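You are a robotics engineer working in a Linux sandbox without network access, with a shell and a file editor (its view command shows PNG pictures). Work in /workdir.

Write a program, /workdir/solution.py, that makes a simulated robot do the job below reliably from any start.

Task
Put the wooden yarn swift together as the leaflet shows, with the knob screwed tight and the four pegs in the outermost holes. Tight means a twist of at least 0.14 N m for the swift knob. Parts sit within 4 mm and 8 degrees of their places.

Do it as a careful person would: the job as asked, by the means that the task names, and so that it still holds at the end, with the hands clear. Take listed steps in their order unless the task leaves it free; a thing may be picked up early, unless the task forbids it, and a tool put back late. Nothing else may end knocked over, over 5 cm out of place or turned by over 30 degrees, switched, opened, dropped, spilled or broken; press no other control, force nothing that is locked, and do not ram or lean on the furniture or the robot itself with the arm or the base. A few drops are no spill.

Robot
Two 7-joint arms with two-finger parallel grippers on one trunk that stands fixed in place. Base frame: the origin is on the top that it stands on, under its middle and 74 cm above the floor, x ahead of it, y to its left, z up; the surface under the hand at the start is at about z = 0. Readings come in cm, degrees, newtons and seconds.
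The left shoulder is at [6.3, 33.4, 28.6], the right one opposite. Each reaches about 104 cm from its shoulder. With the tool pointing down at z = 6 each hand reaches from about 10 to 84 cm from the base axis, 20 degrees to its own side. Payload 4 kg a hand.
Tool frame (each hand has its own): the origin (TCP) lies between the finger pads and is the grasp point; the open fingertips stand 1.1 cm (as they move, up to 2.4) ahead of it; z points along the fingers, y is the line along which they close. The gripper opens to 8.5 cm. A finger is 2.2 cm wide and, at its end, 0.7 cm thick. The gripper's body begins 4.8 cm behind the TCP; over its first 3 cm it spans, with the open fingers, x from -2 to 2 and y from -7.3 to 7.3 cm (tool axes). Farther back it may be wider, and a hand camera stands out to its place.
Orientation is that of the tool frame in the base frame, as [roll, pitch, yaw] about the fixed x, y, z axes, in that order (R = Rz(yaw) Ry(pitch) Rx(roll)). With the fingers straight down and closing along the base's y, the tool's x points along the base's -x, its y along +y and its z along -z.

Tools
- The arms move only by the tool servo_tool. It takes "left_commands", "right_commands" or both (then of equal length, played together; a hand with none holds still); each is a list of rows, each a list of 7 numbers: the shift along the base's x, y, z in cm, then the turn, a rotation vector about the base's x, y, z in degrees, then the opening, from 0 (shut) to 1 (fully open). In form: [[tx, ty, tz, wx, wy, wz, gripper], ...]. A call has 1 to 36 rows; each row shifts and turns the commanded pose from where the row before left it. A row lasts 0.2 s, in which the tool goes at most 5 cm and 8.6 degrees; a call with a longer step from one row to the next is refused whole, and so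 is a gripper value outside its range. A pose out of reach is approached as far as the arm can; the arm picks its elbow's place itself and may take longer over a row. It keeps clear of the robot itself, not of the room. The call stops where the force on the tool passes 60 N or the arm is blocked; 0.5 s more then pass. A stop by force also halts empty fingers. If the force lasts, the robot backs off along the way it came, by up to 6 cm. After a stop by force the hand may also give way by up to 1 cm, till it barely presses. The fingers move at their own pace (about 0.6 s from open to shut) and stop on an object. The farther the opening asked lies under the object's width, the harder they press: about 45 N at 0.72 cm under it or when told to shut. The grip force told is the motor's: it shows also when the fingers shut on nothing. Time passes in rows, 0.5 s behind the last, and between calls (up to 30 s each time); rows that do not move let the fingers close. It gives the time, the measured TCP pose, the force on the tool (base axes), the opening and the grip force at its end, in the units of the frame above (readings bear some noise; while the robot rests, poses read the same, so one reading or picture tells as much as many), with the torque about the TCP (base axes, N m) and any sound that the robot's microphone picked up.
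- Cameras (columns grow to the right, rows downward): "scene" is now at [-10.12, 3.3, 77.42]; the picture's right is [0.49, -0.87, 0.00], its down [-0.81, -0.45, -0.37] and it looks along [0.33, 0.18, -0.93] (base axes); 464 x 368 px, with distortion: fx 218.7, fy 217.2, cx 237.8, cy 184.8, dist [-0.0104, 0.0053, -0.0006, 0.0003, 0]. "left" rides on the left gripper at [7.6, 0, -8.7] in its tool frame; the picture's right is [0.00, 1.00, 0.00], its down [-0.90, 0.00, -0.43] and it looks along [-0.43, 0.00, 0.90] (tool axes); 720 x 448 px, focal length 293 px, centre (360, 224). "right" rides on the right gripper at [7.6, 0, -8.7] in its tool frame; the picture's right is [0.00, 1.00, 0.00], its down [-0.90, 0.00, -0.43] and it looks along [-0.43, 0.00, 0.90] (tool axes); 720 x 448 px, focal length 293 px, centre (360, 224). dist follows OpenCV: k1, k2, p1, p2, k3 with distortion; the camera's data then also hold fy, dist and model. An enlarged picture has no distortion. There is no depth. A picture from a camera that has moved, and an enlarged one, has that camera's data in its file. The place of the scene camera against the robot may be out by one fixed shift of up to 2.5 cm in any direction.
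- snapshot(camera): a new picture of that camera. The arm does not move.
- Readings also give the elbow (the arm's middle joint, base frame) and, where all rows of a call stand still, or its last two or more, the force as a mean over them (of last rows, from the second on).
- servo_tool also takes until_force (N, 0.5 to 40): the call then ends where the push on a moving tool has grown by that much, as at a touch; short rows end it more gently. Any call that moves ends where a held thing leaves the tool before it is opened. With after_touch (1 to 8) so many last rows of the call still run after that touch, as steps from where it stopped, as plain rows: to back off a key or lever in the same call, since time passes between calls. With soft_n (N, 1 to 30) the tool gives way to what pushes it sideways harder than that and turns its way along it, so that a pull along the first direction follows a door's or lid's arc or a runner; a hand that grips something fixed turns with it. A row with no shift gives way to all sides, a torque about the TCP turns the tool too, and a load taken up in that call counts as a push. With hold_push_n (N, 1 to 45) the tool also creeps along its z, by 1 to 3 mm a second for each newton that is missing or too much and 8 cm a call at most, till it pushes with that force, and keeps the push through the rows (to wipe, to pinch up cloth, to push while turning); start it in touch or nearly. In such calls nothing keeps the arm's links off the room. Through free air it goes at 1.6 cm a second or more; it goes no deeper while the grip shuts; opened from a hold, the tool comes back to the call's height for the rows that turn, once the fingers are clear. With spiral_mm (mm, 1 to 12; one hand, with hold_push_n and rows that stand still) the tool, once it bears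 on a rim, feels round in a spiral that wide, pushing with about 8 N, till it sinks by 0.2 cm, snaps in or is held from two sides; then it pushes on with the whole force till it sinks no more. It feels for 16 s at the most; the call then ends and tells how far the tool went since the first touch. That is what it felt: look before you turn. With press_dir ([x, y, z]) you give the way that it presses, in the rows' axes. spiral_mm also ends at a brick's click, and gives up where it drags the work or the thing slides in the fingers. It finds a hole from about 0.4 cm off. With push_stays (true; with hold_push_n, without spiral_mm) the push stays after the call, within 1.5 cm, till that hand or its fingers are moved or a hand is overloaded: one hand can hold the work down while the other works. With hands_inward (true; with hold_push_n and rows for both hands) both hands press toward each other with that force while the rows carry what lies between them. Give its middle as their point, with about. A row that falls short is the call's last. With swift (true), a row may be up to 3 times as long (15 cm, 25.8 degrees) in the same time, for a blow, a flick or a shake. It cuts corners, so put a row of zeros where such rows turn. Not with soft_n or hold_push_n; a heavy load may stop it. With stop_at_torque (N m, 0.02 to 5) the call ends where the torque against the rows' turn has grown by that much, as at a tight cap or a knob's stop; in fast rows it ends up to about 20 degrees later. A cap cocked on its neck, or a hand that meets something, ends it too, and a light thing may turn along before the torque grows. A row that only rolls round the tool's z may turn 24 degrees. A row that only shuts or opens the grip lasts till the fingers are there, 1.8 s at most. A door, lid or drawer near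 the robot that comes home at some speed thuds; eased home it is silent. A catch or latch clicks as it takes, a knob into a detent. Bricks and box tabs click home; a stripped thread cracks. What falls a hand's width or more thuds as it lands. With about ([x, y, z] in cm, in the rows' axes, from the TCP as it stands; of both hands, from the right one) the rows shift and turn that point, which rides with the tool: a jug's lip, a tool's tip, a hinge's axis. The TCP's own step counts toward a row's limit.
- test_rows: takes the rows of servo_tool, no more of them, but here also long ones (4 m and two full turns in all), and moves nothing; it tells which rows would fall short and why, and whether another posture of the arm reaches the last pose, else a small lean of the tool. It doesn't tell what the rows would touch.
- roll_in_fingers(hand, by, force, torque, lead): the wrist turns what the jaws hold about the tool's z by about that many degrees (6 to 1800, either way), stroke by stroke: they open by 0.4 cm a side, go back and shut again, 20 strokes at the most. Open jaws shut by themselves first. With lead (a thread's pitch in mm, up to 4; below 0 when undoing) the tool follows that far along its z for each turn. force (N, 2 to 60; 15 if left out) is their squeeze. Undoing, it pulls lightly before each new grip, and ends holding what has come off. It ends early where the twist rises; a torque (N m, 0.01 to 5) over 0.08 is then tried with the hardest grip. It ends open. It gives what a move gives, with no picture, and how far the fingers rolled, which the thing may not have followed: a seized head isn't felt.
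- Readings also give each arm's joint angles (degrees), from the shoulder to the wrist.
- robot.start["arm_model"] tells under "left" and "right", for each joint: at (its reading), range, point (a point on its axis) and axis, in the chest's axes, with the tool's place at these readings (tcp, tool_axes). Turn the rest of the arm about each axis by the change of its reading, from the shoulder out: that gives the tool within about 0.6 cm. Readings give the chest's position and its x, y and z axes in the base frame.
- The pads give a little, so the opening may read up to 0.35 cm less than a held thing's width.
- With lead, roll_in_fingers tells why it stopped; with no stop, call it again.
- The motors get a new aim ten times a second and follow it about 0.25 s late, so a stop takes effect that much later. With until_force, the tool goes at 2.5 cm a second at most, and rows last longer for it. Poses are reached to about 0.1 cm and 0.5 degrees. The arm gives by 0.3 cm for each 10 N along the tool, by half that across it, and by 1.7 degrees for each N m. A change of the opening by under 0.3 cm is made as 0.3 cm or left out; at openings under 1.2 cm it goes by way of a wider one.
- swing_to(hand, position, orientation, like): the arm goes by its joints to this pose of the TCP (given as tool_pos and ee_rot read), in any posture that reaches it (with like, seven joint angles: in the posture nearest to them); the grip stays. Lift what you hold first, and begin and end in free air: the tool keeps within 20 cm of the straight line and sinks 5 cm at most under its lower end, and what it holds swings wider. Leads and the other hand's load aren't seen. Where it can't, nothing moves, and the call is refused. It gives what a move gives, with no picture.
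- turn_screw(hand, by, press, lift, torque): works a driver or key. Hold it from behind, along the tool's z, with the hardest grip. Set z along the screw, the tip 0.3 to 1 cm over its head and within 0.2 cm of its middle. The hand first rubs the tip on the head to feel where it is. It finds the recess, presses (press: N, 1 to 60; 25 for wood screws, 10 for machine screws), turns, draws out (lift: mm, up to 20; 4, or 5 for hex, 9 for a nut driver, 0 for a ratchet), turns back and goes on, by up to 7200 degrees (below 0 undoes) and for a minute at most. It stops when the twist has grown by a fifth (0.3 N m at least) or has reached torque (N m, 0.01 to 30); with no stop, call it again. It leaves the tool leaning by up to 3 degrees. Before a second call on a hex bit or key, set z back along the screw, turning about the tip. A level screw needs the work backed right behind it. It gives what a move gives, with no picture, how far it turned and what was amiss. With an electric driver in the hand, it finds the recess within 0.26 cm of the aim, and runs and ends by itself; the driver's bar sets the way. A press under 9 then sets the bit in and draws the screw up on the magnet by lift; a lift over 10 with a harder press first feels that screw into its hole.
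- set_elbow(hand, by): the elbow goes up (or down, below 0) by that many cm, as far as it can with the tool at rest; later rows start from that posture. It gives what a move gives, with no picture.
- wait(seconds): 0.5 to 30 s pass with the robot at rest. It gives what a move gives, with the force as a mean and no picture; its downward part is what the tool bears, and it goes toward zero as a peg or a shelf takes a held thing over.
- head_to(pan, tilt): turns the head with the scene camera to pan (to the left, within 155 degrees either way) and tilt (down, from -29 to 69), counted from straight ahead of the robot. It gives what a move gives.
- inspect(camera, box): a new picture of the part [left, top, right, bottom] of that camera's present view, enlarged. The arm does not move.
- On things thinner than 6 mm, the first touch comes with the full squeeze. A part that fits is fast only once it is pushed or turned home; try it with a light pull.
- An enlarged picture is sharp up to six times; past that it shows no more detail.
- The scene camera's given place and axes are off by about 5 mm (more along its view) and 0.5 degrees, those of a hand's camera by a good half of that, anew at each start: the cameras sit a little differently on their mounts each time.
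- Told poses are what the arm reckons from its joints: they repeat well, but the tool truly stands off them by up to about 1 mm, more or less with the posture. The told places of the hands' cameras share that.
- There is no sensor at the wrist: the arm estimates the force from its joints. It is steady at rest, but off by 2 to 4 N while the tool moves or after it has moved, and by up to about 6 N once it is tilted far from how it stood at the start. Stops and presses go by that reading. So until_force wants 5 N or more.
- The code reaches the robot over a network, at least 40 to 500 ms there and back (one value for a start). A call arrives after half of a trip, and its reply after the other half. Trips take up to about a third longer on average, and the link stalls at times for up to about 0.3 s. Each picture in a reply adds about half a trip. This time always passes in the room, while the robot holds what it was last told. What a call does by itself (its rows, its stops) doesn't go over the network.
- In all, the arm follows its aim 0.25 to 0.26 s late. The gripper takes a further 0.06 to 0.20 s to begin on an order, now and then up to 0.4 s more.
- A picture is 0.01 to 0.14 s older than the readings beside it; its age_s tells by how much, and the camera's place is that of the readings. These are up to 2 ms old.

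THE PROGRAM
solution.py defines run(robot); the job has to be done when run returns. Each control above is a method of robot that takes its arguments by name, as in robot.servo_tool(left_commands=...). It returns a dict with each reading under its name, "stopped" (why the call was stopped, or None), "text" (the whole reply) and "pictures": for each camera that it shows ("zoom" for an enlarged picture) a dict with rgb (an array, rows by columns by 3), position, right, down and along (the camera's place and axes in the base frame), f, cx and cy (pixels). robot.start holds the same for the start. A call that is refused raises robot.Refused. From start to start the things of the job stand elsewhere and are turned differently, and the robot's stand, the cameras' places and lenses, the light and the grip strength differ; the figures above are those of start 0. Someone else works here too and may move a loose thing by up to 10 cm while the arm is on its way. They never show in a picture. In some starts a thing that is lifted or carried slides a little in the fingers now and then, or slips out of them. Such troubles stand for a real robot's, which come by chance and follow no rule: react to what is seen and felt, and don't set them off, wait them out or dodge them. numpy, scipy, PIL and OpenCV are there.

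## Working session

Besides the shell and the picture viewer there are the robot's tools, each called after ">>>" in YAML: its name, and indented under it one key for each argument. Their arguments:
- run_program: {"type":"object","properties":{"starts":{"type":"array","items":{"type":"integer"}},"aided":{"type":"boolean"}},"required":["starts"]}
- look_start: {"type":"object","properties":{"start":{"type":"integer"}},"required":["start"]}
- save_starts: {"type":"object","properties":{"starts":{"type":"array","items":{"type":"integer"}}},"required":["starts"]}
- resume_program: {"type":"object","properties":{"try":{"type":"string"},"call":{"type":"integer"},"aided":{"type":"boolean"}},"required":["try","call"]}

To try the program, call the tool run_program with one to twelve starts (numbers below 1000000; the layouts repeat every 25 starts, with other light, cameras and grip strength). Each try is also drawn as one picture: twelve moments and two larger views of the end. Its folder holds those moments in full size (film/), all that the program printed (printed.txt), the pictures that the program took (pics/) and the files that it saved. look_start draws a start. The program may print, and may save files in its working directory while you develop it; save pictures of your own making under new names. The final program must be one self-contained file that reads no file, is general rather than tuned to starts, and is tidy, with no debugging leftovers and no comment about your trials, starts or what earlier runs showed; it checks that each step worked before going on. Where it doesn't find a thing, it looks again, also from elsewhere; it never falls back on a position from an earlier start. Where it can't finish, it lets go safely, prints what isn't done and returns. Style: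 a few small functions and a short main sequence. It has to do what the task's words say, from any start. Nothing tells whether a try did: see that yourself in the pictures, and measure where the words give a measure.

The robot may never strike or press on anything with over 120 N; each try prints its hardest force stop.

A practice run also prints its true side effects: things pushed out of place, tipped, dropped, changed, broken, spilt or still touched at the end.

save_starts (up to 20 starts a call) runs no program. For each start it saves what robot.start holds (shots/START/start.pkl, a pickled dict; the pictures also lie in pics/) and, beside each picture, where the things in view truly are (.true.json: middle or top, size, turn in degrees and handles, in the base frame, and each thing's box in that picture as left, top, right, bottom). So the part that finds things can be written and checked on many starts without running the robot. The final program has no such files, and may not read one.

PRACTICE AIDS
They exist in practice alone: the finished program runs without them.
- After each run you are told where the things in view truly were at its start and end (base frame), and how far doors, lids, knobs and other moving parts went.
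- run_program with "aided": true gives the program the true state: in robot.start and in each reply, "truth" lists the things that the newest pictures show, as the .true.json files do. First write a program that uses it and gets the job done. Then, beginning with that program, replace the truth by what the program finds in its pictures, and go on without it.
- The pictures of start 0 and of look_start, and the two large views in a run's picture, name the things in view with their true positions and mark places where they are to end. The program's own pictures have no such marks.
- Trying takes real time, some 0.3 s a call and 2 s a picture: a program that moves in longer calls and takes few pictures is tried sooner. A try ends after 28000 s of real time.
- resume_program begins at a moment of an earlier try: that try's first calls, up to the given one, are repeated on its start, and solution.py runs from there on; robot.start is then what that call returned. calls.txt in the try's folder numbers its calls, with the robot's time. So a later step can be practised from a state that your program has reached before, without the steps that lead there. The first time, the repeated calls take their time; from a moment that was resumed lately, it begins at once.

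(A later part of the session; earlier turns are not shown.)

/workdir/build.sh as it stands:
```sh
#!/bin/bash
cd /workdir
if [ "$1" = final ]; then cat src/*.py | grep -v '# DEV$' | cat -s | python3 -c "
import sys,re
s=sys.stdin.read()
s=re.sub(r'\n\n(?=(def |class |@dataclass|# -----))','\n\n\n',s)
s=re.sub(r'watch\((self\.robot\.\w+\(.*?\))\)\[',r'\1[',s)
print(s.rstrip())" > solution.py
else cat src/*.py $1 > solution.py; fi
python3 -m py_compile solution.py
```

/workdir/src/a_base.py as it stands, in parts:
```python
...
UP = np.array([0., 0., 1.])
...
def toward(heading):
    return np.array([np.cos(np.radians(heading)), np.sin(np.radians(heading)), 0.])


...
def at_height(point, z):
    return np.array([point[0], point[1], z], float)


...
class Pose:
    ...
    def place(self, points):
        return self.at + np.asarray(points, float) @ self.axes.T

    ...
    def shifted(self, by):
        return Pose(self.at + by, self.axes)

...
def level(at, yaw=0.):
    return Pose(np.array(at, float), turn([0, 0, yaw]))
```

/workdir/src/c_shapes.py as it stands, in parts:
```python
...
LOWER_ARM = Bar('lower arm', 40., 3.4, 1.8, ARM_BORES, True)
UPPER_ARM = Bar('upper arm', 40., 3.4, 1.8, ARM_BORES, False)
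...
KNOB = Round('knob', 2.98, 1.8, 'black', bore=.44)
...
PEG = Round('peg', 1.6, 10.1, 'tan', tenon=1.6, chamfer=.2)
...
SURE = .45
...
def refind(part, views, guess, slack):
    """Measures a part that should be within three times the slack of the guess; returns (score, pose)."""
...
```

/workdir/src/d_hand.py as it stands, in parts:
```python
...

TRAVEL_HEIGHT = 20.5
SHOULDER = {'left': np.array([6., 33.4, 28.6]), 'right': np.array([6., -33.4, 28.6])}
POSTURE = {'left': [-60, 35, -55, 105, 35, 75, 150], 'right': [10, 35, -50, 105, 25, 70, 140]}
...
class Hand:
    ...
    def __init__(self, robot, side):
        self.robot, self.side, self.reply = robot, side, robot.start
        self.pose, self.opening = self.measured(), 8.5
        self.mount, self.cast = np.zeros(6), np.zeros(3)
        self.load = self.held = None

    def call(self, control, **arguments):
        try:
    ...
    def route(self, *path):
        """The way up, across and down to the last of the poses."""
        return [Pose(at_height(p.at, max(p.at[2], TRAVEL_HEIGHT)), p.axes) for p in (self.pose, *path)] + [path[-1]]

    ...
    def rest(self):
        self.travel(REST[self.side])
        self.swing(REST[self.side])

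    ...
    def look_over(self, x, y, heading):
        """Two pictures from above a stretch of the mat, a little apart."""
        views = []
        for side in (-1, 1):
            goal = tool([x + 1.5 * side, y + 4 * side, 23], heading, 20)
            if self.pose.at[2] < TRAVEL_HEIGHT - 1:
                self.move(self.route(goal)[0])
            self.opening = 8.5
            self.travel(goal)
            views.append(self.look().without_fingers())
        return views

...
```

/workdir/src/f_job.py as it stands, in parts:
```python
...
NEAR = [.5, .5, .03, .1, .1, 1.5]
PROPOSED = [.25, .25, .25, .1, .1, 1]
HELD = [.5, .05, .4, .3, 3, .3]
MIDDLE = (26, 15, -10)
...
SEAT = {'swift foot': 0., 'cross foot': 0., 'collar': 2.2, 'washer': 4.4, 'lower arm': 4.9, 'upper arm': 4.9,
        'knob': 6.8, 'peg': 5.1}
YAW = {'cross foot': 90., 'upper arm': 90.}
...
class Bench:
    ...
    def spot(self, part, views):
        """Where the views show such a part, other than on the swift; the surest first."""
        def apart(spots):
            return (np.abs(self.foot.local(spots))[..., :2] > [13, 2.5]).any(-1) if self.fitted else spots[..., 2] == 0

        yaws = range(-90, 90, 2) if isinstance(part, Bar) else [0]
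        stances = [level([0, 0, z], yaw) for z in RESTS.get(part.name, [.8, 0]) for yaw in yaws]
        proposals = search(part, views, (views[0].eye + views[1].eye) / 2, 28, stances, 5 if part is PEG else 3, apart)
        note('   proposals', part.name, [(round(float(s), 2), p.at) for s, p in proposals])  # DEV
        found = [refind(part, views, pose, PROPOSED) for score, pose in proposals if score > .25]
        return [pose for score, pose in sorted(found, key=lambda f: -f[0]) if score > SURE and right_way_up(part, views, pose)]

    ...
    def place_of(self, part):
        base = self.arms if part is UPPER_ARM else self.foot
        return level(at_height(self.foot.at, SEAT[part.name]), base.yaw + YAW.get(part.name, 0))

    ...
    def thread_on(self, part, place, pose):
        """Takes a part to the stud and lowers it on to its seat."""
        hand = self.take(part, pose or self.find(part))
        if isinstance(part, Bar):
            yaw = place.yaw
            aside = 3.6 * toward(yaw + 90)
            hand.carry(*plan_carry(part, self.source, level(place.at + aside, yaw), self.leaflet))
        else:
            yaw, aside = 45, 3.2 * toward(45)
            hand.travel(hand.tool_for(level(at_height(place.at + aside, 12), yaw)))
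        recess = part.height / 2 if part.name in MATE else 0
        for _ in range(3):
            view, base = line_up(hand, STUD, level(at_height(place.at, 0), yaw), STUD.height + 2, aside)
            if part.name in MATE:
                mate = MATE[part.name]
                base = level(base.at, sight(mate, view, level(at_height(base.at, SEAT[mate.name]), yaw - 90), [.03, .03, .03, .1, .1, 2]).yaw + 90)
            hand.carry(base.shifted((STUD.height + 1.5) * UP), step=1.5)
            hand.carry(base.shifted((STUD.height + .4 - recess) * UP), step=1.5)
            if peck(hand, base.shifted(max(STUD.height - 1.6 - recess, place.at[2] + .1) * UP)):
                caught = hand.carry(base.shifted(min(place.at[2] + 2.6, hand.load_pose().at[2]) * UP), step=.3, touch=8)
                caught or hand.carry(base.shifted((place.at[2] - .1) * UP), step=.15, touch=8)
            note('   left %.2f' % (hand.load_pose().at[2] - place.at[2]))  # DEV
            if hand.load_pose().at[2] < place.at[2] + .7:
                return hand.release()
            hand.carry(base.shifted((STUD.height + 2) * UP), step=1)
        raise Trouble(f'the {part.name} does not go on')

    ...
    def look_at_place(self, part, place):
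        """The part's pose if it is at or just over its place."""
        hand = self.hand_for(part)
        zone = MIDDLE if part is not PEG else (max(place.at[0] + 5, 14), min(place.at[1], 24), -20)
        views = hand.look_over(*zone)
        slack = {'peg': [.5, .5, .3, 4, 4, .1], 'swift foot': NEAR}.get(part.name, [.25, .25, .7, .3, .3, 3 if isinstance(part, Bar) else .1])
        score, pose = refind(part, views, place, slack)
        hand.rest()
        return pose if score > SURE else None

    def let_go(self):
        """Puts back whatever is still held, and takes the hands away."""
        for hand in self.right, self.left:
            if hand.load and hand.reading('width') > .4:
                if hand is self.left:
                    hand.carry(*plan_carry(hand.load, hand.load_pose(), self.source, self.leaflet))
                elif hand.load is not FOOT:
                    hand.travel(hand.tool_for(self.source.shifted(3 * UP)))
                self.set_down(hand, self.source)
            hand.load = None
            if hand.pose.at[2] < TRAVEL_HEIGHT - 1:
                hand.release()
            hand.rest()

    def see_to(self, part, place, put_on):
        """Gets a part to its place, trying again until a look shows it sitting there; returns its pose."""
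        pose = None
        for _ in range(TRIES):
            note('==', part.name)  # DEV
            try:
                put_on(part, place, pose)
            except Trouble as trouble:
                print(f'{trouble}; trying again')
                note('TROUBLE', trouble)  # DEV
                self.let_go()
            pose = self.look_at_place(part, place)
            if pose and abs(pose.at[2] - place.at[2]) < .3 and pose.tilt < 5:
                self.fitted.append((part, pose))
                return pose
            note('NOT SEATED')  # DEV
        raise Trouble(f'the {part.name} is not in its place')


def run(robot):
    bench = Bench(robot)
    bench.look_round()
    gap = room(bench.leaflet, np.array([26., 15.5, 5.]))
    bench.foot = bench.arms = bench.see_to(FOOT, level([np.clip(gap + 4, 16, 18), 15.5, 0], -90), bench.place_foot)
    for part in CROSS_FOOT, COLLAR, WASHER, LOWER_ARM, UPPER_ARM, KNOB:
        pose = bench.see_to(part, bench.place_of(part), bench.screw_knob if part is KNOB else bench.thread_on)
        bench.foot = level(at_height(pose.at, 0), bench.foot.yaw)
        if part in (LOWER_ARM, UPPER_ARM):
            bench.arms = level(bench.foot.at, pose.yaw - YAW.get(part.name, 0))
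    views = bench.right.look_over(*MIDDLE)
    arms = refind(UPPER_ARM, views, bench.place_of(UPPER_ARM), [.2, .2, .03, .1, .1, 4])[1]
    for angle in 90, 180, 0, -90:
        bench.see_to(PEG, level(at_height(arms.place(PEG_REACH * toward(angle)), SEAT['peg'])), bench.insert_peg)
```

```bash
cd /workdir; grep -v "^      [.(]" runs/025_start1/log.txt | cut -c1-200 | head -60; grep -B12 -m1 TROUBLE runs/025_start1/log.txt | cut -c1-330
```

```text
left mount [ 0.05 -0.03 -0.51 -0.26 -0.06  0.09] (np.float64(0.014039642377138506), [95, 119, 98, 104, 96, 128])
right mount [ 0.05 -0.01  0.21 -0.05 -0.13 -0.08] (np.float64(0.018316057003197272), [75, 78, 122, 58, 99, 100])
found leaflet [39.8 18.8  0. ] yaw -10.0 tilt 0.0 0.86 
== swift foot
   proposals swift foot [(0.95, array([15.76, 13.62,  0.  ])), (0.25, array([13.16, 28.82,  0.  ])), (0.16, array([17.96, -1.58,  0.  ]))]
   refind swift foot [15.71 13.7   0.1 ] yaw -81.6 tilt 0.0 0.86 [-0.06  0.07  0.1 ] 
   refind swift foot [13.21 28.77 -0.22] yaw -80.2 tilt 0.0 0.43 [ 0.05 -0.05 -0.22] 
   grip swift foot heading 45 lean 0
   refind swift foot [15.6  13.78  0.11] yaw -81.6 tilt 0.0 0.84 [-0.1   0.08  0.01] 
   refind swift foot [17.94 15.6   0.01] yaw -90.1 tilt 0.0 0.68 [-0.06  0.1   0.01] 
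== cross foot
   proposals cross foot [(0.81, array([18.5 , 45.47,  0.8 ])), (0.56, array([18.1 , 59.27,  0.  ])), (0.52, array([18.5 , 52.47,  0.  ]))]
   refind cross foot [18.4  45.51  1.15] yaw 1.2 tilt 0.0 0.78 [-0.1   0.04  0.35] 
   refind cross foot [18.02 59.18 -0.12] yaw 1.2 tilt 0.0 0.35 [-0.08 -0.09 -0.12] 
   refind cross foot [18.53 52.56 -0.06] yaw 0.0 tilt 0.0 0.23 [ 0.03  0.09 -0.06] 
   grip cross foot heading 1 lean 22
   refind cross foot [18.35 45.57  1.13] yaw 1.1 tilt 0.0 0.92 [-0.05  0.05 -0.02] 
   carry spare 4.1 [[18.0, 45.0, 0.0], [24.0, 45.0, 0.0], [30.0, 39.0, 18.0], [28.5, 33.0, 24.0], [24.0, 27.0, 24.0], [19.5, 21.0, 6.0]]
   refind cross foot [17.99 19.17  9.59] yaw -0.2 tilt 0.5 0.93 [ 0.08 -0.01 -0.22] | true [18.0, 19.2, 10.6] yaw 0.0 tilt 180 z [9.4, 11.7]
   refind stud [18.13 15.38  0.  ] yaw -0.1 tilt 0.0 0.84 [ 0.19 -0.22  0.  ] 
   refind swift foot [18.11 15.35  0.03] yaw -90.0 tilt 0.1 0.56 [-0.03 -0.03  0.03] | true [18.1, 15.5, 3.9] yaw -90.0 tilt 0 z [0.0, 7.8]
   pecks 1
   left 0.08
   refind cross foot [18.16 15.25  0.3 ] yaw 0.2 tilt 0.1 0.76 [ 0.22 -0.35  0.3 ] | true [18.1, 15.3, 1.1] yaw 0.0 tilt 180 z [0.0, 2.2]
== collar
   proposals peg [(0.92, array([ 26.75, -18.  ,   0.5 ])), (0.92, array([ 20.15, -10.9 ,   0.5 ])), (0.89, array([ 25.55, -10.1 ,   0.5 ])), (0.81, array([ 21.35, -18.8 ,   0.5 ])), (0.4, array([ 22.4
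   refind peg [ 26.75 -17.94   0.6 ] yaw 0.0 tilt 0.0 0.6 [-0.01  0.06  0.1 ] | true [26.9, -18.1, 5.6] yaw -82.0 tilt 0 z [0.5, 10.6]
   refind peg [ 20.16 -10.87   0.57] yaw 0.0 tilt 0.0 0.69 [0.01 0.03 0.07] | true [20.3, -10.9, 5.6] yaw -82.0 tilt 0 z [0.5, 10.6]
   refind peg [ 25.57 -10.07   0.53] yaw 0.0 tilt 0.0 0.64 [0.02 0.04 0.03] | true [25.7, -10.1, 5.6] yaw -82.0 tilt 0 z [0.5, 10.6]
   refind peg [ 21.32 -18.74   0.55] yaw 0.0 tilt 0.0 0.59 [-0.04  0.06  0.05] | true [21.4, -18.9, 5.6] yaw -82.0 tilt 0 z [0.5, 10.6]
   refind peg [ 22.43 -10.28   0.53] yaw -0.0 tilt 0.0 0.17 [-0.02  0.02  0.03] | true [20.3, -10.9, 5.6] yaw -82.0 tilt 0 z [0.5, 10.6]
   proposals collar [(0.35, array([  7.85, -12.6 ,   2.1 ])), (0.32, array([ 25.05, -10.5 ,   0.  ])), (0.27, array([ 23.25, -20.4 ,   0.  ]))]
   refind collar [  7.82 -12.67   2.09] yaw -0.0 tilt 0.0 0.75 [-0.03 -0.07 -0.01] | true [7.9, -12.7, 3.2] yaw -82.0 tilt 0 z [2.1, 4.3]
   refind collar [ 25.11 -10.4    0.02] yaw -0.0 tilt 0.0 0.2 [0.06 0.11 0.02] | true [7.9, -12.7, 3.2] yaw -82.0 tilt 0 z [2.1, 4.3]
   refind collar [ 23.27 -20.54  -0.01] yaw 0.0 tilt 0.0 0.21 [ 0.02 -0.13 -0.01] | true [7.9, -12.7, 3.2] yaw -82.0 tilt 0 z [2.1, 4.3]
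   grip collar heading 55 lean 37
   refind collar [  7.79 -12.71   2.09] yaw 55.0 tilt 0.0 0.74 [-0.03 -0.04 -0.  ] | true [7.9, -12.7, 3.2] yaw -82.0 tilt 0 z [2.1, 4.3]
TROUBLE right hand: out of reach
   refind collar [17.86 15.73  2.32] yaw -90.1 tilt 0.0 0.1 [-0.31  0.48  0.12] | true [7.8, -12.6, 3.2] yaw -82.0 tilt 0 z [2.1, 4.3]
NOT SEATED
== collar
   proposals peg [(0.93, array([ 20.16, -10.91,   0.5 ])), (0.92, array([ 26.76, -18.01,   0.5 ])), (0.84, array([ 21.36, -18.81,   0.5 ])), (0.83, array([ 25.56, -10.11,   0.5 ])), (0.42, array([ 24.
   refind peg [ 20.15 -10.88   0.45] yaw -0.0 tilt 0.0 0.54 [-0.    0.03 -0.05] | true [20.3, -10.9, 5.6] yaw -82.0 tilt 0 z [0.5, 10.6]
   refind peg [ 26.76 -18.01   0.42] yaw -0.0 tilt 0.0 0.57 [-0.    0.01 -0.08] | true [26.9, -18.1, 5.6] yaw -82.0 tilt 0 z [0.5, 10.6]
   refind peg [ 21.31 -18.81   0.44] yaw 0.0 tilt 0.0 0.55 [-0.04  0.   -0.06] | true [21.4, -18.9, 5.6] yaw -82.0 tilt 0 z [0.5, 10.6]
   refind peg [ 25.6  -10.07   0.44] yaw -0.0 tilt 0.0 0.58 [ 0.04  0.05 -0.06] | true [25.7, -10.1, 5.6] yaw -82.0 tilt 0 z [0.5, 10.6]
   refind peg [ 24.3  -12.55   0.51] yaw -0.0 tilt 0.0 0.19 [-0.06  0.07  0.01] | true [25.7, -10.1, 5.6] yaw -82.0 tilt 0 z [0.5, 10.6]
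   proposals collar [(0.37, array([  7.76, -12.61,   2.1 ])), (0.29, array([26.56, -8.01,  0.  ])), (0.26, array([22.26, -8.71,  0.  ]))]
   refind collar [  7.72 -12.64   2.08] yaw 0.0 tilt 0.0 0.75 [-0.03 -0.03 -0.02] | true [7.8, -12.6, 3.2] yaw -82.0 tilt 0 z [2.1, 4.3]
   refind collar [26.56 -8.03 -0.01] yaw 0.0 tilt 0.0 0.19 [ 0.   -0.02 -0.01] | true [7.8, -12.6, 3.2] yaw -82.0 tilt 0 z [2.1, 4.3]
   refind collar [22.12 -8.77  0.01] yaw -0.0 tilt 0.0 0.18 [-0.14 -0.06  0.01] | true [7.8, -12.6, 3.2] yaw -82.0 tilt 0 z [2.1, 4.3]
   grip collar heading 55 lean 37
   refind collar [  7.66 -12.55   2.08] yaw 55.0 tilt 0.0 0.75 [-0.06  0.09  0.  ] | true [7.8, -12.6, 3.2] yaw -82.0 tilt 0 z [2.1, 4.3]
TROUBLE right hand: out of reach
   refind collar [18.   15.79  2.07] yaw -90.1 tilt 0.0 0.11 [-0.17  0.54 -0.13] | true [7.7, -12.5, 3.2] yaw -83.0 tilt 0 z [2.1, 4.3]
NOT SEATED
== collar
   proposals peg [(0.93, array([ 26.74, -17.94,   0.5 ])), (0.9, array([ 20.14, -10.84,   0.5 ])), (0.85, array([ 21.34, -18.74,   0.5 ])), (0.84, array([ 25.54, -10.04,   0.5 ])), (0.48, array([ 22.4
   refind peg [ 26.74 -17.96   0.51] yaw -0.0 tilt 0.0 0.59 [-0.   -0.02  0.01] | true [26.9, -18.1, 5.6] yaw -82.0 tilt 0 z [0.5, 10.6]
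   refind peg [ 20.15 -10.85   0.52] yaw -0.0 tilt 0.0 0.59 [ 0.01 -0.01  0.02] | true [20.3, -10.9, 5.6] yaw -82.0 tilt 0 z [0.5, 10.6]
   refind collar [ 25.11 -10.4    0.02] yaw -0.0 tilt 0.0 0.2 [0.06 0.11 0.02] | true [7.9, -12.7, 3.2] yaw -82.0 tilt 0 z [2.1, 4.3]
      (ov018)
   refind collar [ 23.27 -20.54  -0.01] yaw 0.0 tilt 0.0 0.21 [ 0.02 -0.13 -0.01] | true [7.9, -12.7, 3.2] yaw -82.0 tilt 0 z [2.1, 4.3]
      (ov019)
   grip collar heading 55 lean 37
      . r servo 151.1 [  8.2  -12.11   9.29] q [ 28.  64. -71. 117.  34.  73. 114.] F [-0.8 -1.1  0.5] w 5.4 
   refind collar [  7.79 -12.71   2.09] yaw 55.0 tilt 0.0 0.74 [-0.03 -0.04 -0.  ] | true [7.9, -12.7, 3.2] yaw -82.0 tilt 0 z [2.1, 4.3]
      (ov020)
      . r servo 152.2 [  8.24 -12.09   8.82] q [ 28.  64. -71. 117.  35.  73. 114.] F [ 0.1 -0.6  0.1] w 5.4 
      . r servo 154.4 [  8.2  -12.09   4.83] q [ 30.  68. -66. 118.  39.  69. 113.] F [-0.4 -1.3  3.3] w 5.4 
      . r servo 155.9 [  8.21 -12.09   4.83] q [ 30.  68. -66. 118.  39.  69. 113.] F [-0.7 -1.2  3.3] w 3.6 
      . r servo 159.7 [20.27 16.27 20.58] q [ 59.  64. -32.  34.   9. 118. 145.] F [-0.4 -3.1  0.4] w 3.6  ('right hand out of reach, approached as far as the arm can', 'row 13 (row 13: joint 6 at its end (1 is at the shoulder); short by 2.0 cm and 1.0 degrees)')
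TROUBLE right hand: out of reach
```

```bash
cd /workdir && python3 - <<'E'
s=open('src/d_hand.py').read()
s=s.replace("TRAVEL_HEIGHT = 20.5\n","")
s=s.replace("        self.load = self.held = None\n","        self.load = self.held = None\n        self.clear_height = 15.5\n")
s=s.replace("max(p.at[2], TRAVEL_HEIGHT)","max(p.at[2], self.clear_height)")
s=s.replace("if self.pose.at[2] < TRAVEL_HEIGHT - 1:","if self.pose.at[2] < self.clear_height - 1:")
open('src/d_hand.py','w').write(s)
s=open('src/f_job.py').read()
s=s.replace("if hand.pose.at[2] < TRAVEL_HEIGHT - 1:","if hand.pose.at[2] < hand.clear_height - 1:")
s=s.replace("yaw, aside = 45, 3.2 * toward(45)","yaw, aside = 0, 3.2 * toward(0)")
s=s.replace("    for angle in 90, 180, 0, -90:","    bench.right.clear_height = 20.5\n    for angle in 90, 180, 0, -90:")
s=s.replace("5 if part is PEG else 3, apart)","3 if isinstance(part, Bar) else 6, apart)")
s=s.replace("""        found = [refind(part, views, pose, PROPOSED) for score, pose in proposals if score > .25]""","""        found = [refind(part, views, pose, PROPOSED) for score, pose in proposals if score > max(.15, .6 * proposals[0][0])]""")
s=s.replace("PROPOSED = [.25, .25, .25, .1, .1, 1]","PROPOSED = [.25, .25, .03, .1, .1, 1]")
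s=s.replace("""        score, pose = refind(part, views, place, slack)
        hand.rest()
        return pose if score > SURE else None""","""        score, pose = refind(part, views, place, slack)
        if part is KNOB:
            self.arms = refind(UPPER_ARM, views, self.place_of(UPPER_ARM), [.25, .25, .3, .1, .1, 4])[1]
            pose = pose.shifted((SEAT['upper arm'] - self.arms.at[2]) * UP)
        hand.rest()
        return pose if score > SURE else None""")
s=s.replace("abs(pose.at[2] - place.at[2]) < .3 and","pose.at[2] - place.at[2] < (.2 if part is KNOB else .55) and")
s=s.replace("""    views = bench.right.look_over(*MIDDLE)
    arms = refind(UPPER_ARM, views, bench.place_of(UPPER_ARM), [.2, .2, .03, .1, .1, 4])[1]
""","")
s=s.replace("at_height(arms.place(","at_height(bench.arms.place(")
s=s.replace("""        base = self.arms if part is UPPER_ARM else self.foot
        return level(at_height(self.foot.at, SEAT[part.name]), base.yaw + YAW.get(part.name, 0))""","""        return level(at_height(self.foot.at, SEAT[part.name]), self.foot.yaw + YAW.get(part.name, 0))""")
s=s.replace("""        if part in (LOWER_ARM, UPPER_ARM):
            bench.arms = level(bench.foot.at, pose.yaw - YAW.get(part.name, 0))
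""","").replace("bench.foot = bench.arms = ","bench.foot = ")
open('src/f_job.py','w').write(s)
E
./build.sh
```

```text
(no output)
```

>>> run_program:
  starts: [1,4,5,6]
  aided: true

```text
start 1: the program crashed; ended at 890 s after 417 calls; force stops 0; side effects: none; picture: runs/026_start1/film.png
truly, at the start (base frame, cm): 
truly, at the end (base frame, cm): swift foot middle [17.5, 15.6, 3.9], turned -93.0 degrees; cross foot middle [17.5, 15.6, 1.1], turned -3.0 degrees; swift arm middle [17.5, 15.5, 5.8], turned -91.0 degrees; swift arm middle [17.5, 15.5, 5.8], turned 0.0 degrees; yarn peg middle [20.0, -10.8, 5.6], turned -94.0 degrees; yarn peg middle [38.2, -16.7, 0.8], turned 131.0 degrees; yarn peg middle [20.5, -0.3, 0.8], turned 137.0 degrees; yarn peg middle [23.2, 38.9, 0.8], turned 46.0 degrees; swift knob middle [17.5, 15.6, 7.7], turned 5.0 degrees; long parts board middle [18.3, 52.2, 0.4], turned -89.0 degrees; peg rack board middle [16.6, -15.4, 1.5], turned -82.0 degrees; yellow t-shirt middle [52.1, -42.2, -0.1], its own corners (two of the hem, then the upper outer ends) [[28.9, -25.9, 0.2], [28.9, -59.2, 0.2], [63.3, -60.4, -8.7], [63.6, -17.3, 0.3]], the middle of its top edge [72.4, -42.5, 0.2], 100% lying open
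right hand: stopped in row 8 (right hand): the held thing left the tool; the commanded pose is now the measured one; trying again
the peg does not go in; trying again
right hand: out of reach; trying again
Traceback (most recent call last):
  File "solution.py", line 989, in run
    bench.see_to(PEG, level(at_height(bench.arms.place(PEG_REACH * toward(angle)), SEAT['peg'])), bench.insert_peg)
    ~~~~~~~~~~~~^^^^^^^^^^^^^^^^^^^^^^^^^^^^^^^^^^^^^^^^^^^^^^^^^^^^^^^^^^^^^^^^^^^^^^^^^^^^^^^^^^^^^^^^^^^^^^^^^^^
  File "solution.py", line 976, in see_to
    raise Trouble(f'the {part.name} is not in its place')
<run_path>.Trouble: the peg is not in its place

start 4: the program crashed; ended at 1075 s after 488 calls; force stops 0; side effects: none; picture: runs/026_start4/film.png
truly, at the start (base frame, cm): swift foot middle [15.6, 14.3, 3.9], turned -82.0 degrees; cross foot middle [18.1, 44.8, 1.9], turned 5.0 degrees; swift arm middle [17.4, 51.7, 1.7], turned 5.0 degrees; swift arm middle [16.8, 58.3, 1.7], turned 5.0 degrees; wooden collar middle [8.6, -10.6, 3.2], turned -87.0 degrees; nylon washer middle [10.0, -18.5, 3.2], turned -87.0 degrees; yarn peg middle [21.1, -9.9, 5.6], turned -87.0 degrees; yarn peg middle [26.6, -9.6, 5.6], turned -87.0 degrees; yarn peg middle [21.5, -17.9, 5.6], turned -87.0 degrees; yarn peg middle [27.0, -17.6, 5.6], turned -87.0 degrees; swift knob middle [15.1, -10.7, 3.0], turned -87.0 degrees; yarn swift leaflet middle [49.5, 15.7, 13.3], turned -95.0 degrees; peg rack board middle [17.3, -14.1, 1.5], turned -87.0 degrees; long parts board middle [17.5, 51.3, 0.4], turned -85.0 degrees
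truly, at the end (base frame, cm): swift foot middle [17.4, 14.6, 3.9], turned -94.0 degrees; cross foot middle [17.4, 14.6, 1.1], turned -4.0 degrees; swift arm middle [17.4, 14.5, 5.8], turned -90.0 degrees; swift arm middle [17.4, 14.5, 5.8], turned 0.0 degrees; yarn peg middle [20.8, -9.9, 5.6], turned -87.0 degrees; yarn peg middle [32.2, -7.1, 2.0], turned 89.0 degrees; yarn peg middle [18.0, 31.2, 7.5], turned -156.0 degrees; yarn peg middle [39.8, -21.4, 0.8], turned -24.0 degrees; swift knob middle [17.4, 14.6, 7.7], turned 1.0 degrees; long parts board middle [17.5, 51.3, 0.4], turned -85.0 degrees; peg rack board middle [17.1, -14.1, 1.5], turned -87.0 degrees; yellow t-shirt middle [52.1, -42.2, -0.1], its own corners (two of the hem, then the upper outer ends) [[29.0, -25.8, 0.2], [29.0, -59.2, 0.2], [63.4, -60.4, -8.7], [63.6, -17.3, 0.3]], the middle of its top edge [72.4, -42.5, 0.2], 100% lying open
the peg hole is not where it was expected; trying again
the peg does not go in; trying again
the peg hole is not where it was expected; trying again
Traceback (most recent call last):
  File "solution.py", line 989, in run
    bench.see_to(PEG, level(at_height(bench.arms.place(PEG_REACH * toward(angle)), SEAT['peg'])), bench.insert_peg)
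    ~~~~~~~~~~~~^^^^^^^^^^^^^^^^^^^^^^^^^^^^^^^^^^^^^^^^^^^^^^^^^^^^^^^^^^^^^^^^^^^^^^^^^^^^^^^^^^^^^^^^^^^^^^^^^^^
  File "solution.py", line 976, in see_to
    raise Trouble(f'the {part.name} is not in its place')
<run_path>.Trouble: the peg is not in its place

start 5: the program crashed; ended at 1301 s after 572 calls; force stops 0; side effects: none; picture: runs/026_start5/film.png
truly, at the start (base frame, cm): swift foot middle [16.9, 14.0, 3.9], turned -73.0 degrees; cross foot middle [19.4, 46.1, 1.9], turned -3.0 degrees; swift arm middle [19.8, 53.1, 1.7], turned -3.0 degrees; swift arm middle [20.2, 59.6, 1.7], turned -3.0 degrees; wooden collar middle [5.8, -13.1, 3.2], turned -82.0 degrees; nylon washer middle [7.9, -20.8, 3.2], turned -82.0 degrees; yarn peg middle [18.1, -11.2, 5.6], turned -82.0 degrees; yarn peg middle [23.6, -10.4, 5.6], turned -82.0 degrees; yarn peg middle [19.3, -19.2, 5.6], turned -82.0 degrees; yarn peg middle [24.7, -18.4, 5.6], turned -82.0 degrees; swift knob middle [12.3, -12.6, 3.0], turned -82.0 degrees; yarn swift leaflet middle [50.1, 17.7, 13.3], turned -88.0 degrees; peg rack board middle [14.7, -15.8, 1.5], turned -82.0 degrees; long parts board middle [19.7, 52.7, 0.4], turned -93.0 degrees
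truly, at the end (base frame, cm): swift foot middle [17.3, 14.3, 3.9], turned -96.0 degrees; cross foot middle [17.3, 14.3, 1.1], turned -6.0 degrees; swift arm middle [17.4, 14.2, 5.8], turned -91.0 degrees; swift arm middle [17.4, 14.2, 5.8], turned -1.0 degrees; yarn peg middle [20.8, -10.7, 2.9], turned -50.0 degrees; yarn peg middle [23.5, -10.4, 5.6], turned -81.0 degrees; yarn peg middle [19.3, -19.1, 5.6], turned -81.0 degrees; yarn peg middle [31.1, -18.3, 1.7], turned -24.0 degrees; swift knob middle [17.3, 14.3, 7.7], turned 48.0 degrees; long parts board middle [19.7, 52.7, 0.4], turned -93.0 degrees; peg rack board middle [14.7, -15.8, 1.5], turned -81.0 degrees; yellow t-shirt middle [52.1, -42.2, -0.1], its own corners (two of the hem, then the upper outer ends) [[28.9, -25.9, 0.2], [28.9, -59.2, 0.2], [63.3, -60.4, -8.7], [63.6, -17.3, 0.3]], the middle of its top edge [72.4, -42.5, 0.2], 100% lying open
the peg hole is not where it was expected; trying again
the peg hole is not where it was expected; trying again
the peg does not go in; trying again
the peg hole is not where it was expected; trying again
Traceback (most recent call last):
  File "solution.py", line 989, in run
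    bench.see_to(PEG, level(at_height(bench.arms.place(PEG_REACH * toward(angle)), SEAT['peg'])), bench.insert_peg)
    ~~~~~~~~~~~~^^^^^^^^^^^^^^^^^^^^^^^^^^^^^^^^^^^^^^^^^^^^^^^^^^^^^^^^^^^^^^^^^^^^^^^^^^^^^^^^^^^^^^^^^^^^^^^^^^^
  File "solution.py", line 976, in see_to
    raise Trouble(f'the {part.name} is not in its place')
<run_path>.Trouble: the peg is not in its place

start 6: the program crashed; ended at 585 s after 295 calls; force stops 0; side effects: none; picture: runs/026_start6/film.png
truly, at the start (base frame, cm): swift foot middle [16.3, 18.5, 3.9], turned -91.0 degrees; cross foot middle [18.5, 44.5, 1.9], turned 5.0 degrees; swift arm middle [17.8, 51.5, 1.7], turned 5.0 degrees; swift arm middle [17.2, 58.1, 1.7], turned 5.0 degrees; wooden collar middle [7.9, -11.8, 3.2], turned -95.0 degrees; nylon washer middle [8.3, -19.8, 3.2], turned -95.0 degrees; yarn peg middle [20.4, -12.8, 5.6], turned -95.0 degrees; yarn peg middle [25.9, -13.3, 5.6], turned -95.0 degrees; yarn peg middle [19.7, -20.8, 5.6], turned -95.0 degrees; yarn peg middle [25.2, -21.2, 5.6], turned -95.0 degrees; swift knob middle [14.4, -12.8, 3.0], turned -95.0 degrees; yarn swift leaflet middle [53.2, 14.4, 13.3], turned -94.0 degrees; peg rack board middle [16.1, -16.5, 1.5], turned -95.0 degrees; long parts board middle [17.9, 51.1, 0.4], turned -85.0 degrees
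truly, at the end (base frame, cm): swift foot middle [18.5, 15.5, 3.9], turned -89.0 degrees; cross foot middle [18.5, 15.5, 1.1], turned 1.0 degrees; swift arm middle [18.5, 15.6, 5.8], turned -90.0 degrees; swift arm middle [18.5, 15.6, 5.8], turned 0.0 degrees; yarn peg middle [20.4, -12.8, 5.6], turned -95.0 degrees; yarn peg middle [25.9, -13.3, 5.6], turned -95.0 degrees; yarn peg middle [19.7, -20.8, 5.6], turned -95.0 degrees; yarn peg middle [25.2, -21.2, 5.6], turned -95.0 degrees; swift knob middle [13.7, 8.4, 0.9], turned 1.0 degrees; long parts board middle [17.9, 51.1, 0.4], turned -85.0 degrees; peg rack board middle [16.1, -16.5, 1.5], turned -95.0 degrees; yellow t-shirt middle [52.1, -42.2, -0.1], its own corners (two of the hem, then the upper outer ends) [[28.9, -25.9, 0.2], [28.9, -59.2, 0.2], [63.3, -60.4, -8.7], [63.6, -17.3, 0.3]], the middle of its top edge [72.4, -42.5, 0.2], 100% lying open
the stud is not where it was expected; trying again
right hand: out of reach; trying again
the knob is out of reach; trying again
the knob is out of reach; trying again
Traceback (most recent call last):
  File "solution.py", line 985, in run
    pose = bench.see_to(part, bench.place_of(part), bench.screw_knob if part is KNOB else bench.thread_on)
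  File "solution.py", line 976, in see_to
    raise Trouble(f'the {part.name} is not in its place')
<run_path>.Trouble: the knob is not in its place
```

```bash
cd /workdir; nproc; for d in runs/026*; do echo $d; grep -E "^==|TROUBLE|NOT SEATED|pecks|left |peg (aim|depth)|roll|knob touch|grip |unreach" $d/log.txt | grep -v "^      \." | cut -c1-110 | tr '\n' ';' | sed 's/;==/\n==/g; s/  */ /g'; echo; done
```

```text
2
runs/026_start1
left mount [ 0.04 -0.06 -0.41 -0.18 -0. 0.23] (np.float64(0.010659572054608546), [95, 118, 96, 105, 95, 130
== swift foot; grip swift foot heading 45 lean 0
== cross foot; grip cross foot heading 1 lean 22; pecks 1; left -0.03
== collar; grip collar heading 55 lean 37; pecks 5; left 0.12
== washer; grip washer heading 65 lean 37; pecks 6; left -0.07
== lower arm; grip lower arm heading 1 lean 22; pecks 0; left 0.03
== upper arm; grip upper arm heading 1 lean 22; pecks 0; left 0.03
== knob; grip knob heading 5 lean 0; knob touch [17.73 15.56 7.79]; roll 1030.0 ; roll 750.0 ; roll 682.0 the twist at the wrist rose to the torque asked for
== peg; grip peg heading 45 lean 15;TROUBLE right hand: stopped in row 8 (right hand): the held thing left the tool; the commanded pose is now the;NOT SEATED
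== peg; grip peg heading 45 lean 15; peg aim error [ 0.29 -0.41]; peg depth 4.87 [-0.41 0.03]; peg aim error [0.47 0.43]; peg depth 5.58 [0.72 0.61]; peg aim error [0.77 0.11]; peg depth 5.44 [-0.2 0.43]; peg aim error [ 0.35 -0.06]; peg depth 4.23 [0.07 0.92];NOT SEATED
== peg; grip peg heading 45 lean 15; peg aim error [ 0.97 -0.28]; peg depth 5.27 [0.58 0.19]; peg aim error [ 0.47 -0.64]; peg depth 5.30 [0.18 0.01]; peg aim error [-0.12 0.26]; peg depth 5.63 [-0.35 0.25]; peg aim error [-0.24 0.27]; peg depth 5.62 [ 0.17 -0.07]; peg aim error [ 0.01 -0.13]; peg depth 6.61 [ 0.22 -0.25]; peg aim error [-0.14 -0.05]; peg depth 5.62 [ 0.06 -0.15]; peg aim error [-0.33 -0.32]; peg depth 5.67 [0.27 0.58]; peg aim error [0.34 0.52]; peg depth 5.53 [0.97 1.14];TROUBLE the peg does not go in;NOT SEATED
== peg; grip peg heading 45 lean 15;TROUBLE right hand: out of reach;NOT SEATED;
runs/026_start4
left mount [ 0.04 0.05 -0.07 -0.06 -0.11 -0.25] (np.float64(0.016623120370066857), [97, 124, 106, 106, 98, 13
== swift foot; grip swift foot heading 45 lean 0
== cross foot; grip cross foot heading 5 lean 22; pecks 1; left -0.01
== collar; grip collar heading 55 lean 37; pecks 2; left 0.08
== washer; grip washer heading 55 lean 37; pecks 1; left -0.07
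== lower arm; grip lower arm heading 5 lean 22; pecks 0; left 0.02
== upper arm; grip upper arm heading 5 lean 22; pecks 4; left -0.03
== knob; grip knob heading 5 lean 0; knob touch [17.83 15.4 7.75]; roll 1030.0 ; roll 740.0 ; roll 692.0 the twist at the wrist rose to the torque asked for
== peg; grip peg heading 45 lean 15; peg aim error [-0.41 -1.52]; peg depth 4.91 [-0.11 -0.22]; peg aim error [ 0.67 -0.71]; peg depth 5.13 [0.9 1.06]; peg aim error [-0.23 -0.27]; peg depth 5.54 [0.43 0.52]; peg aim error [ 0.44 -0.35]; peg depth 5.33 [0.23 0.85]; peg aim error [ 0.23 -0.21]; peg depth 5.40 [0.09 0.58]; peg aim error [-0.08 0.19]; peg depth 5.52 [-0.02 1.28]; peg aim error [-0.66 -0.45]; peg depth 5.20 [-0.09 0.96];TROUBLE the peg hole is not where it was expected;NOT SEATED
== peg; grip peg heading 35 lean 15; peg aim error [-0.5 0.06]; peg depth 4.71 [0.42 0.31]; peg aim error [-0.07 0.02]; peg depth 5.41 [0.13 0.62]; peg aim error [ 0.98 -0.12]; peg depth 5.55 [0.2 0.82]; peg aim error [ 0.23 -0.19]; peg depth 5.60 [0.02 0.76]; peg aim error [0.49 0.14]; peg depth 5.80 [0.4 0.8]; peg aim error [0.19 0.08]; peg depth 5.62 [0.29 0.98]; peg aim error [ 0.28 -0.11]; peg depth 5.62 [0.16 0.75]; peg aim error [-0.1 0.18]; peg depth 5.71 [0.41 0.13];TROUBLE the peg does not go in;NOT SEATED
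== peg; grip peg heading 45 lean 15; peg aim error [ 0.62 -0.44]; peg depth 4.80 [-0.38 1.03]; peg aim error [0.92 0.06]; peg depth 5.15 [0.51 1.71]; peg aim error [0.91 0.1 ]; peg depth 5.61 [1.24 0.42]; peg aim error [-0.01 0.43]; peg depth 5.38 [0.62 0.65]; peg aim error [-0.24 -0.89]; peg depth 5.45 [0.76 0.51];TROUBLE the peg hole is not where it was expected;NOT SEATED
== peg; grip peg heading 45 lean 15; peg aim error [ 0.05 -0.18]; peg depth 5.49 [0.39 1.13]; peg aim error [-0.14 -0.39]; peg depth 5.36 [-0.08 0.75]; peg aim error [ 0.6 -0.4]; peg depth 5.42 [0.33 0.32]; peg aim error [1.27 0.23]; peg depth 4.22 [0.39 0.45];NOT SEATED;
runs/026_start5
left mount [ 0. -0.08 -0.16 -0.02 0.01 0.21] (np.float64(0.005911273234501024), [99, 116, 103, 104, 95, 14
== swift foot; grip swift foot heading 45 lean 0
== cross foot; grip cross foot heading -4 lean 22; pecks 1; left -0.08
== collar; grip collar heading 55 lean 37; left 4.69; pecks 5; left 0.13
== washer; grip washer heading 65 lean 37; pecks 2; left -0.08
== lower arm; grip lower arm heading -3 lean 22; pecks 1; left -0.04
== upper arm; grip upper arm heading -3 lean 22; pecks 3; left -0.03
== knob; unreachable [ 12.08 -12.53 4.8 ] right hand would fall short: row 3 (row 3: joint 4 at its end (1 is at t; unreachable [ 12.08 -12.53 4.8 ] right hand would fall short: row 3 (row 3: joint 4 at its end (1 is at t; unreachable [ 12.08 -12.53 4.8 ] right hand would fall short: row 3 (row 3: joint 4 at its end (1 is at t; unreachable [ 12.08 -12.53 4.8 ] right hand would fall short: row 3 (row 3: joint 4 at its end (1 is at t; unreachable [ 12.08 -12.53 4.8 ] right hand would fall short: row 3 (row 3: joint 4 at its end (1 is at t; unreachable [ 12.08 -12.53 4.8 ] right hand would fall short: row 3 (row 3: joint 4 at its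 end (1 is at t; unreachable [ 12.08 -12.53 4.8 ] right hand would fall short: row 3 (row 3: joint 4 at its end (1 is at t; unreachable [ 12.08 -12.53 4.8 ] right hand would fall short: row 3 (row 3: joint 4 at its end (1 is at t; unreachable [ 12.08 -12.53 4.8 ] right hand would fall short: row 3 (row 3: joint 4 at its end (1 is at t; unreachable [ 12.08 -12.53 4.8 ] right hand would fall short: row 3 (row 3: joint 4 at its end (1 is at t; unreachable [ 12.08 -12.53 4.8 ] right hand would fall short: row 3 (row 3: joint 4 at its end (1 is at t; grip knob heading 5 lean 15; grip knob heading 5 lean 0; knob touch [17.71 15.49 7.65]; roll 1030.0 ; roll 750.0 ; roll 682.0 the twist at the wrist rose to the torque asked for
== peg; grip peg heading 45 lean 15; peg aim error [ 0.03 -1.27]; peg depth 5.33 [ 0.43 -0.47]; peg aim error [-0.82 -0.96]; peg depth 5.23 [ 0.41 -0.6 ]; peg aim error [-0.97 0.08]; peg depth 5.57 [-0.62 -0.29]; peg aim error [0.01 0.07]; peg depth 5.49 [ 0.69 -0.4 ]; peg aim error [-0.11 0.2 ]; peg depth 5.50 [-0.15 -0.36]; peg aim error [ 0.46 -0.21]; peg depth 5.32 [ 0.01 -0.49]; peg aim error [ 0.28 -0.33]; peg depth 5.55 [ 0.78 -0.16];TROUBLE the peg hole is not where it was expected;NOT SEATED
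== peg; grip peg heading 45 lean 15; peg aim error [0.04 0.18]; peg depth 5.36 [0.03 0.21]; peg aim error [0.5 0.6]; peg depth 5.40 [-0.1 -0.1]; peg aim error [0.52 0.58]; peg depth 5.41 [-0.24 0.55]; peg aim error [ 0.19 -0.12]; peg depth 5.28 [-0.46 -0.29]; peg aim error [-0.38 -0.24]; peg depth 5.32 [-0.05 1.14];TROUBLE the peg hole is not where it was expected;NOT SEATED
== peg; grip peg heading 45 lean 15; peg aim error [-0.37 0.19]; peg depth 5.10 [-0.39 0.24]; peg aim error [ 0.53 -0.5 ]; peg depth 5.10 [ 0.56 -0.43]; peg aim error [-0.45 -0.04]; peg depth 4.89 [-0.53 -0.1 ]; peg aim error [ 0.24 -0.23]; peg depth 5.01 [ 0.26 -0.22]; peg aim error [0.01 0.49]; peg depth 5.07 [-0.12 -0.18]; peg aim error [-0.09 -0.19]; peg depth 4.92 [ 0.58 -0.57]; peg aim error [-0.59 -0.32]; peg depth 5.19 [ 0.4 -0.95]; peg aim error [0.14 0.13]; peg depth 5.19 [-0.09 0.07];TROUBLE the peg does not go in;NOT SEATED
== peg; grip peg heading 45 lean 15; peg aim error [-0.51 -0.18]; peg depth 5.00 [-0.29 -0.75]; peg aim error [ 0.13 -0.47]; peg depth 5.07 [0.02 0.28]; peg aim error [0.02 0.27]; peg depth 5.13 [0.27 0.94]; peg aim error [ 0.01 -0.19]; peg depth 5.34 [0.24 0.14]; peg aim error [ 0.18 -0.25]; peg depth 5.21 [0.53 0.78]; peg aim error [-1.01 -0.05]; peg depth 5.72 [-0.18 0.17];TROUBLE the peg hole is not where it was expected;NOT SEATED;
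runs/026_start6
left mount [ 0.02 -0.11 -0.3 -0.16 0.12 0.07] (np.float64(0.010407526335779238), [91, 123, 100, 100, 93, 13
== swift foot; grip swift foot heading 45 lean 0
== cross foot; grip cross foot heading 5 lean 22; pecks 1; left -0.06
== collar; grip collar heading 45 lean 37; pecks 0; left 0.05
== washer; grip washer heading 45 lean 37;TROUBLE the stud is not where it was expected;NOT SEATED
== washer; grip washer heading 45 lean 37; pecks 2; left -0.02
== lower arm; grip lower arm heading 5 lean 22; pecks 0; left -0.08
== upper arm; grip upper arm heading 5 lean 22; pecks 0; left -0.09
== knob; grip knob heading 5 lean 0;TROUBLE right hand: out of reach;NOT SEATED
== knob; grip knob heading 5 lean 0; knob touch [18. 15.69 7.6 ]; roll 310.0 the grip shut on nothing;NOT SEATED
== knob;TROUBLE the knob is out of reach;NOT SEATED
== knob;TROUBLE the knob is out of reach;NOT SEATED;
```

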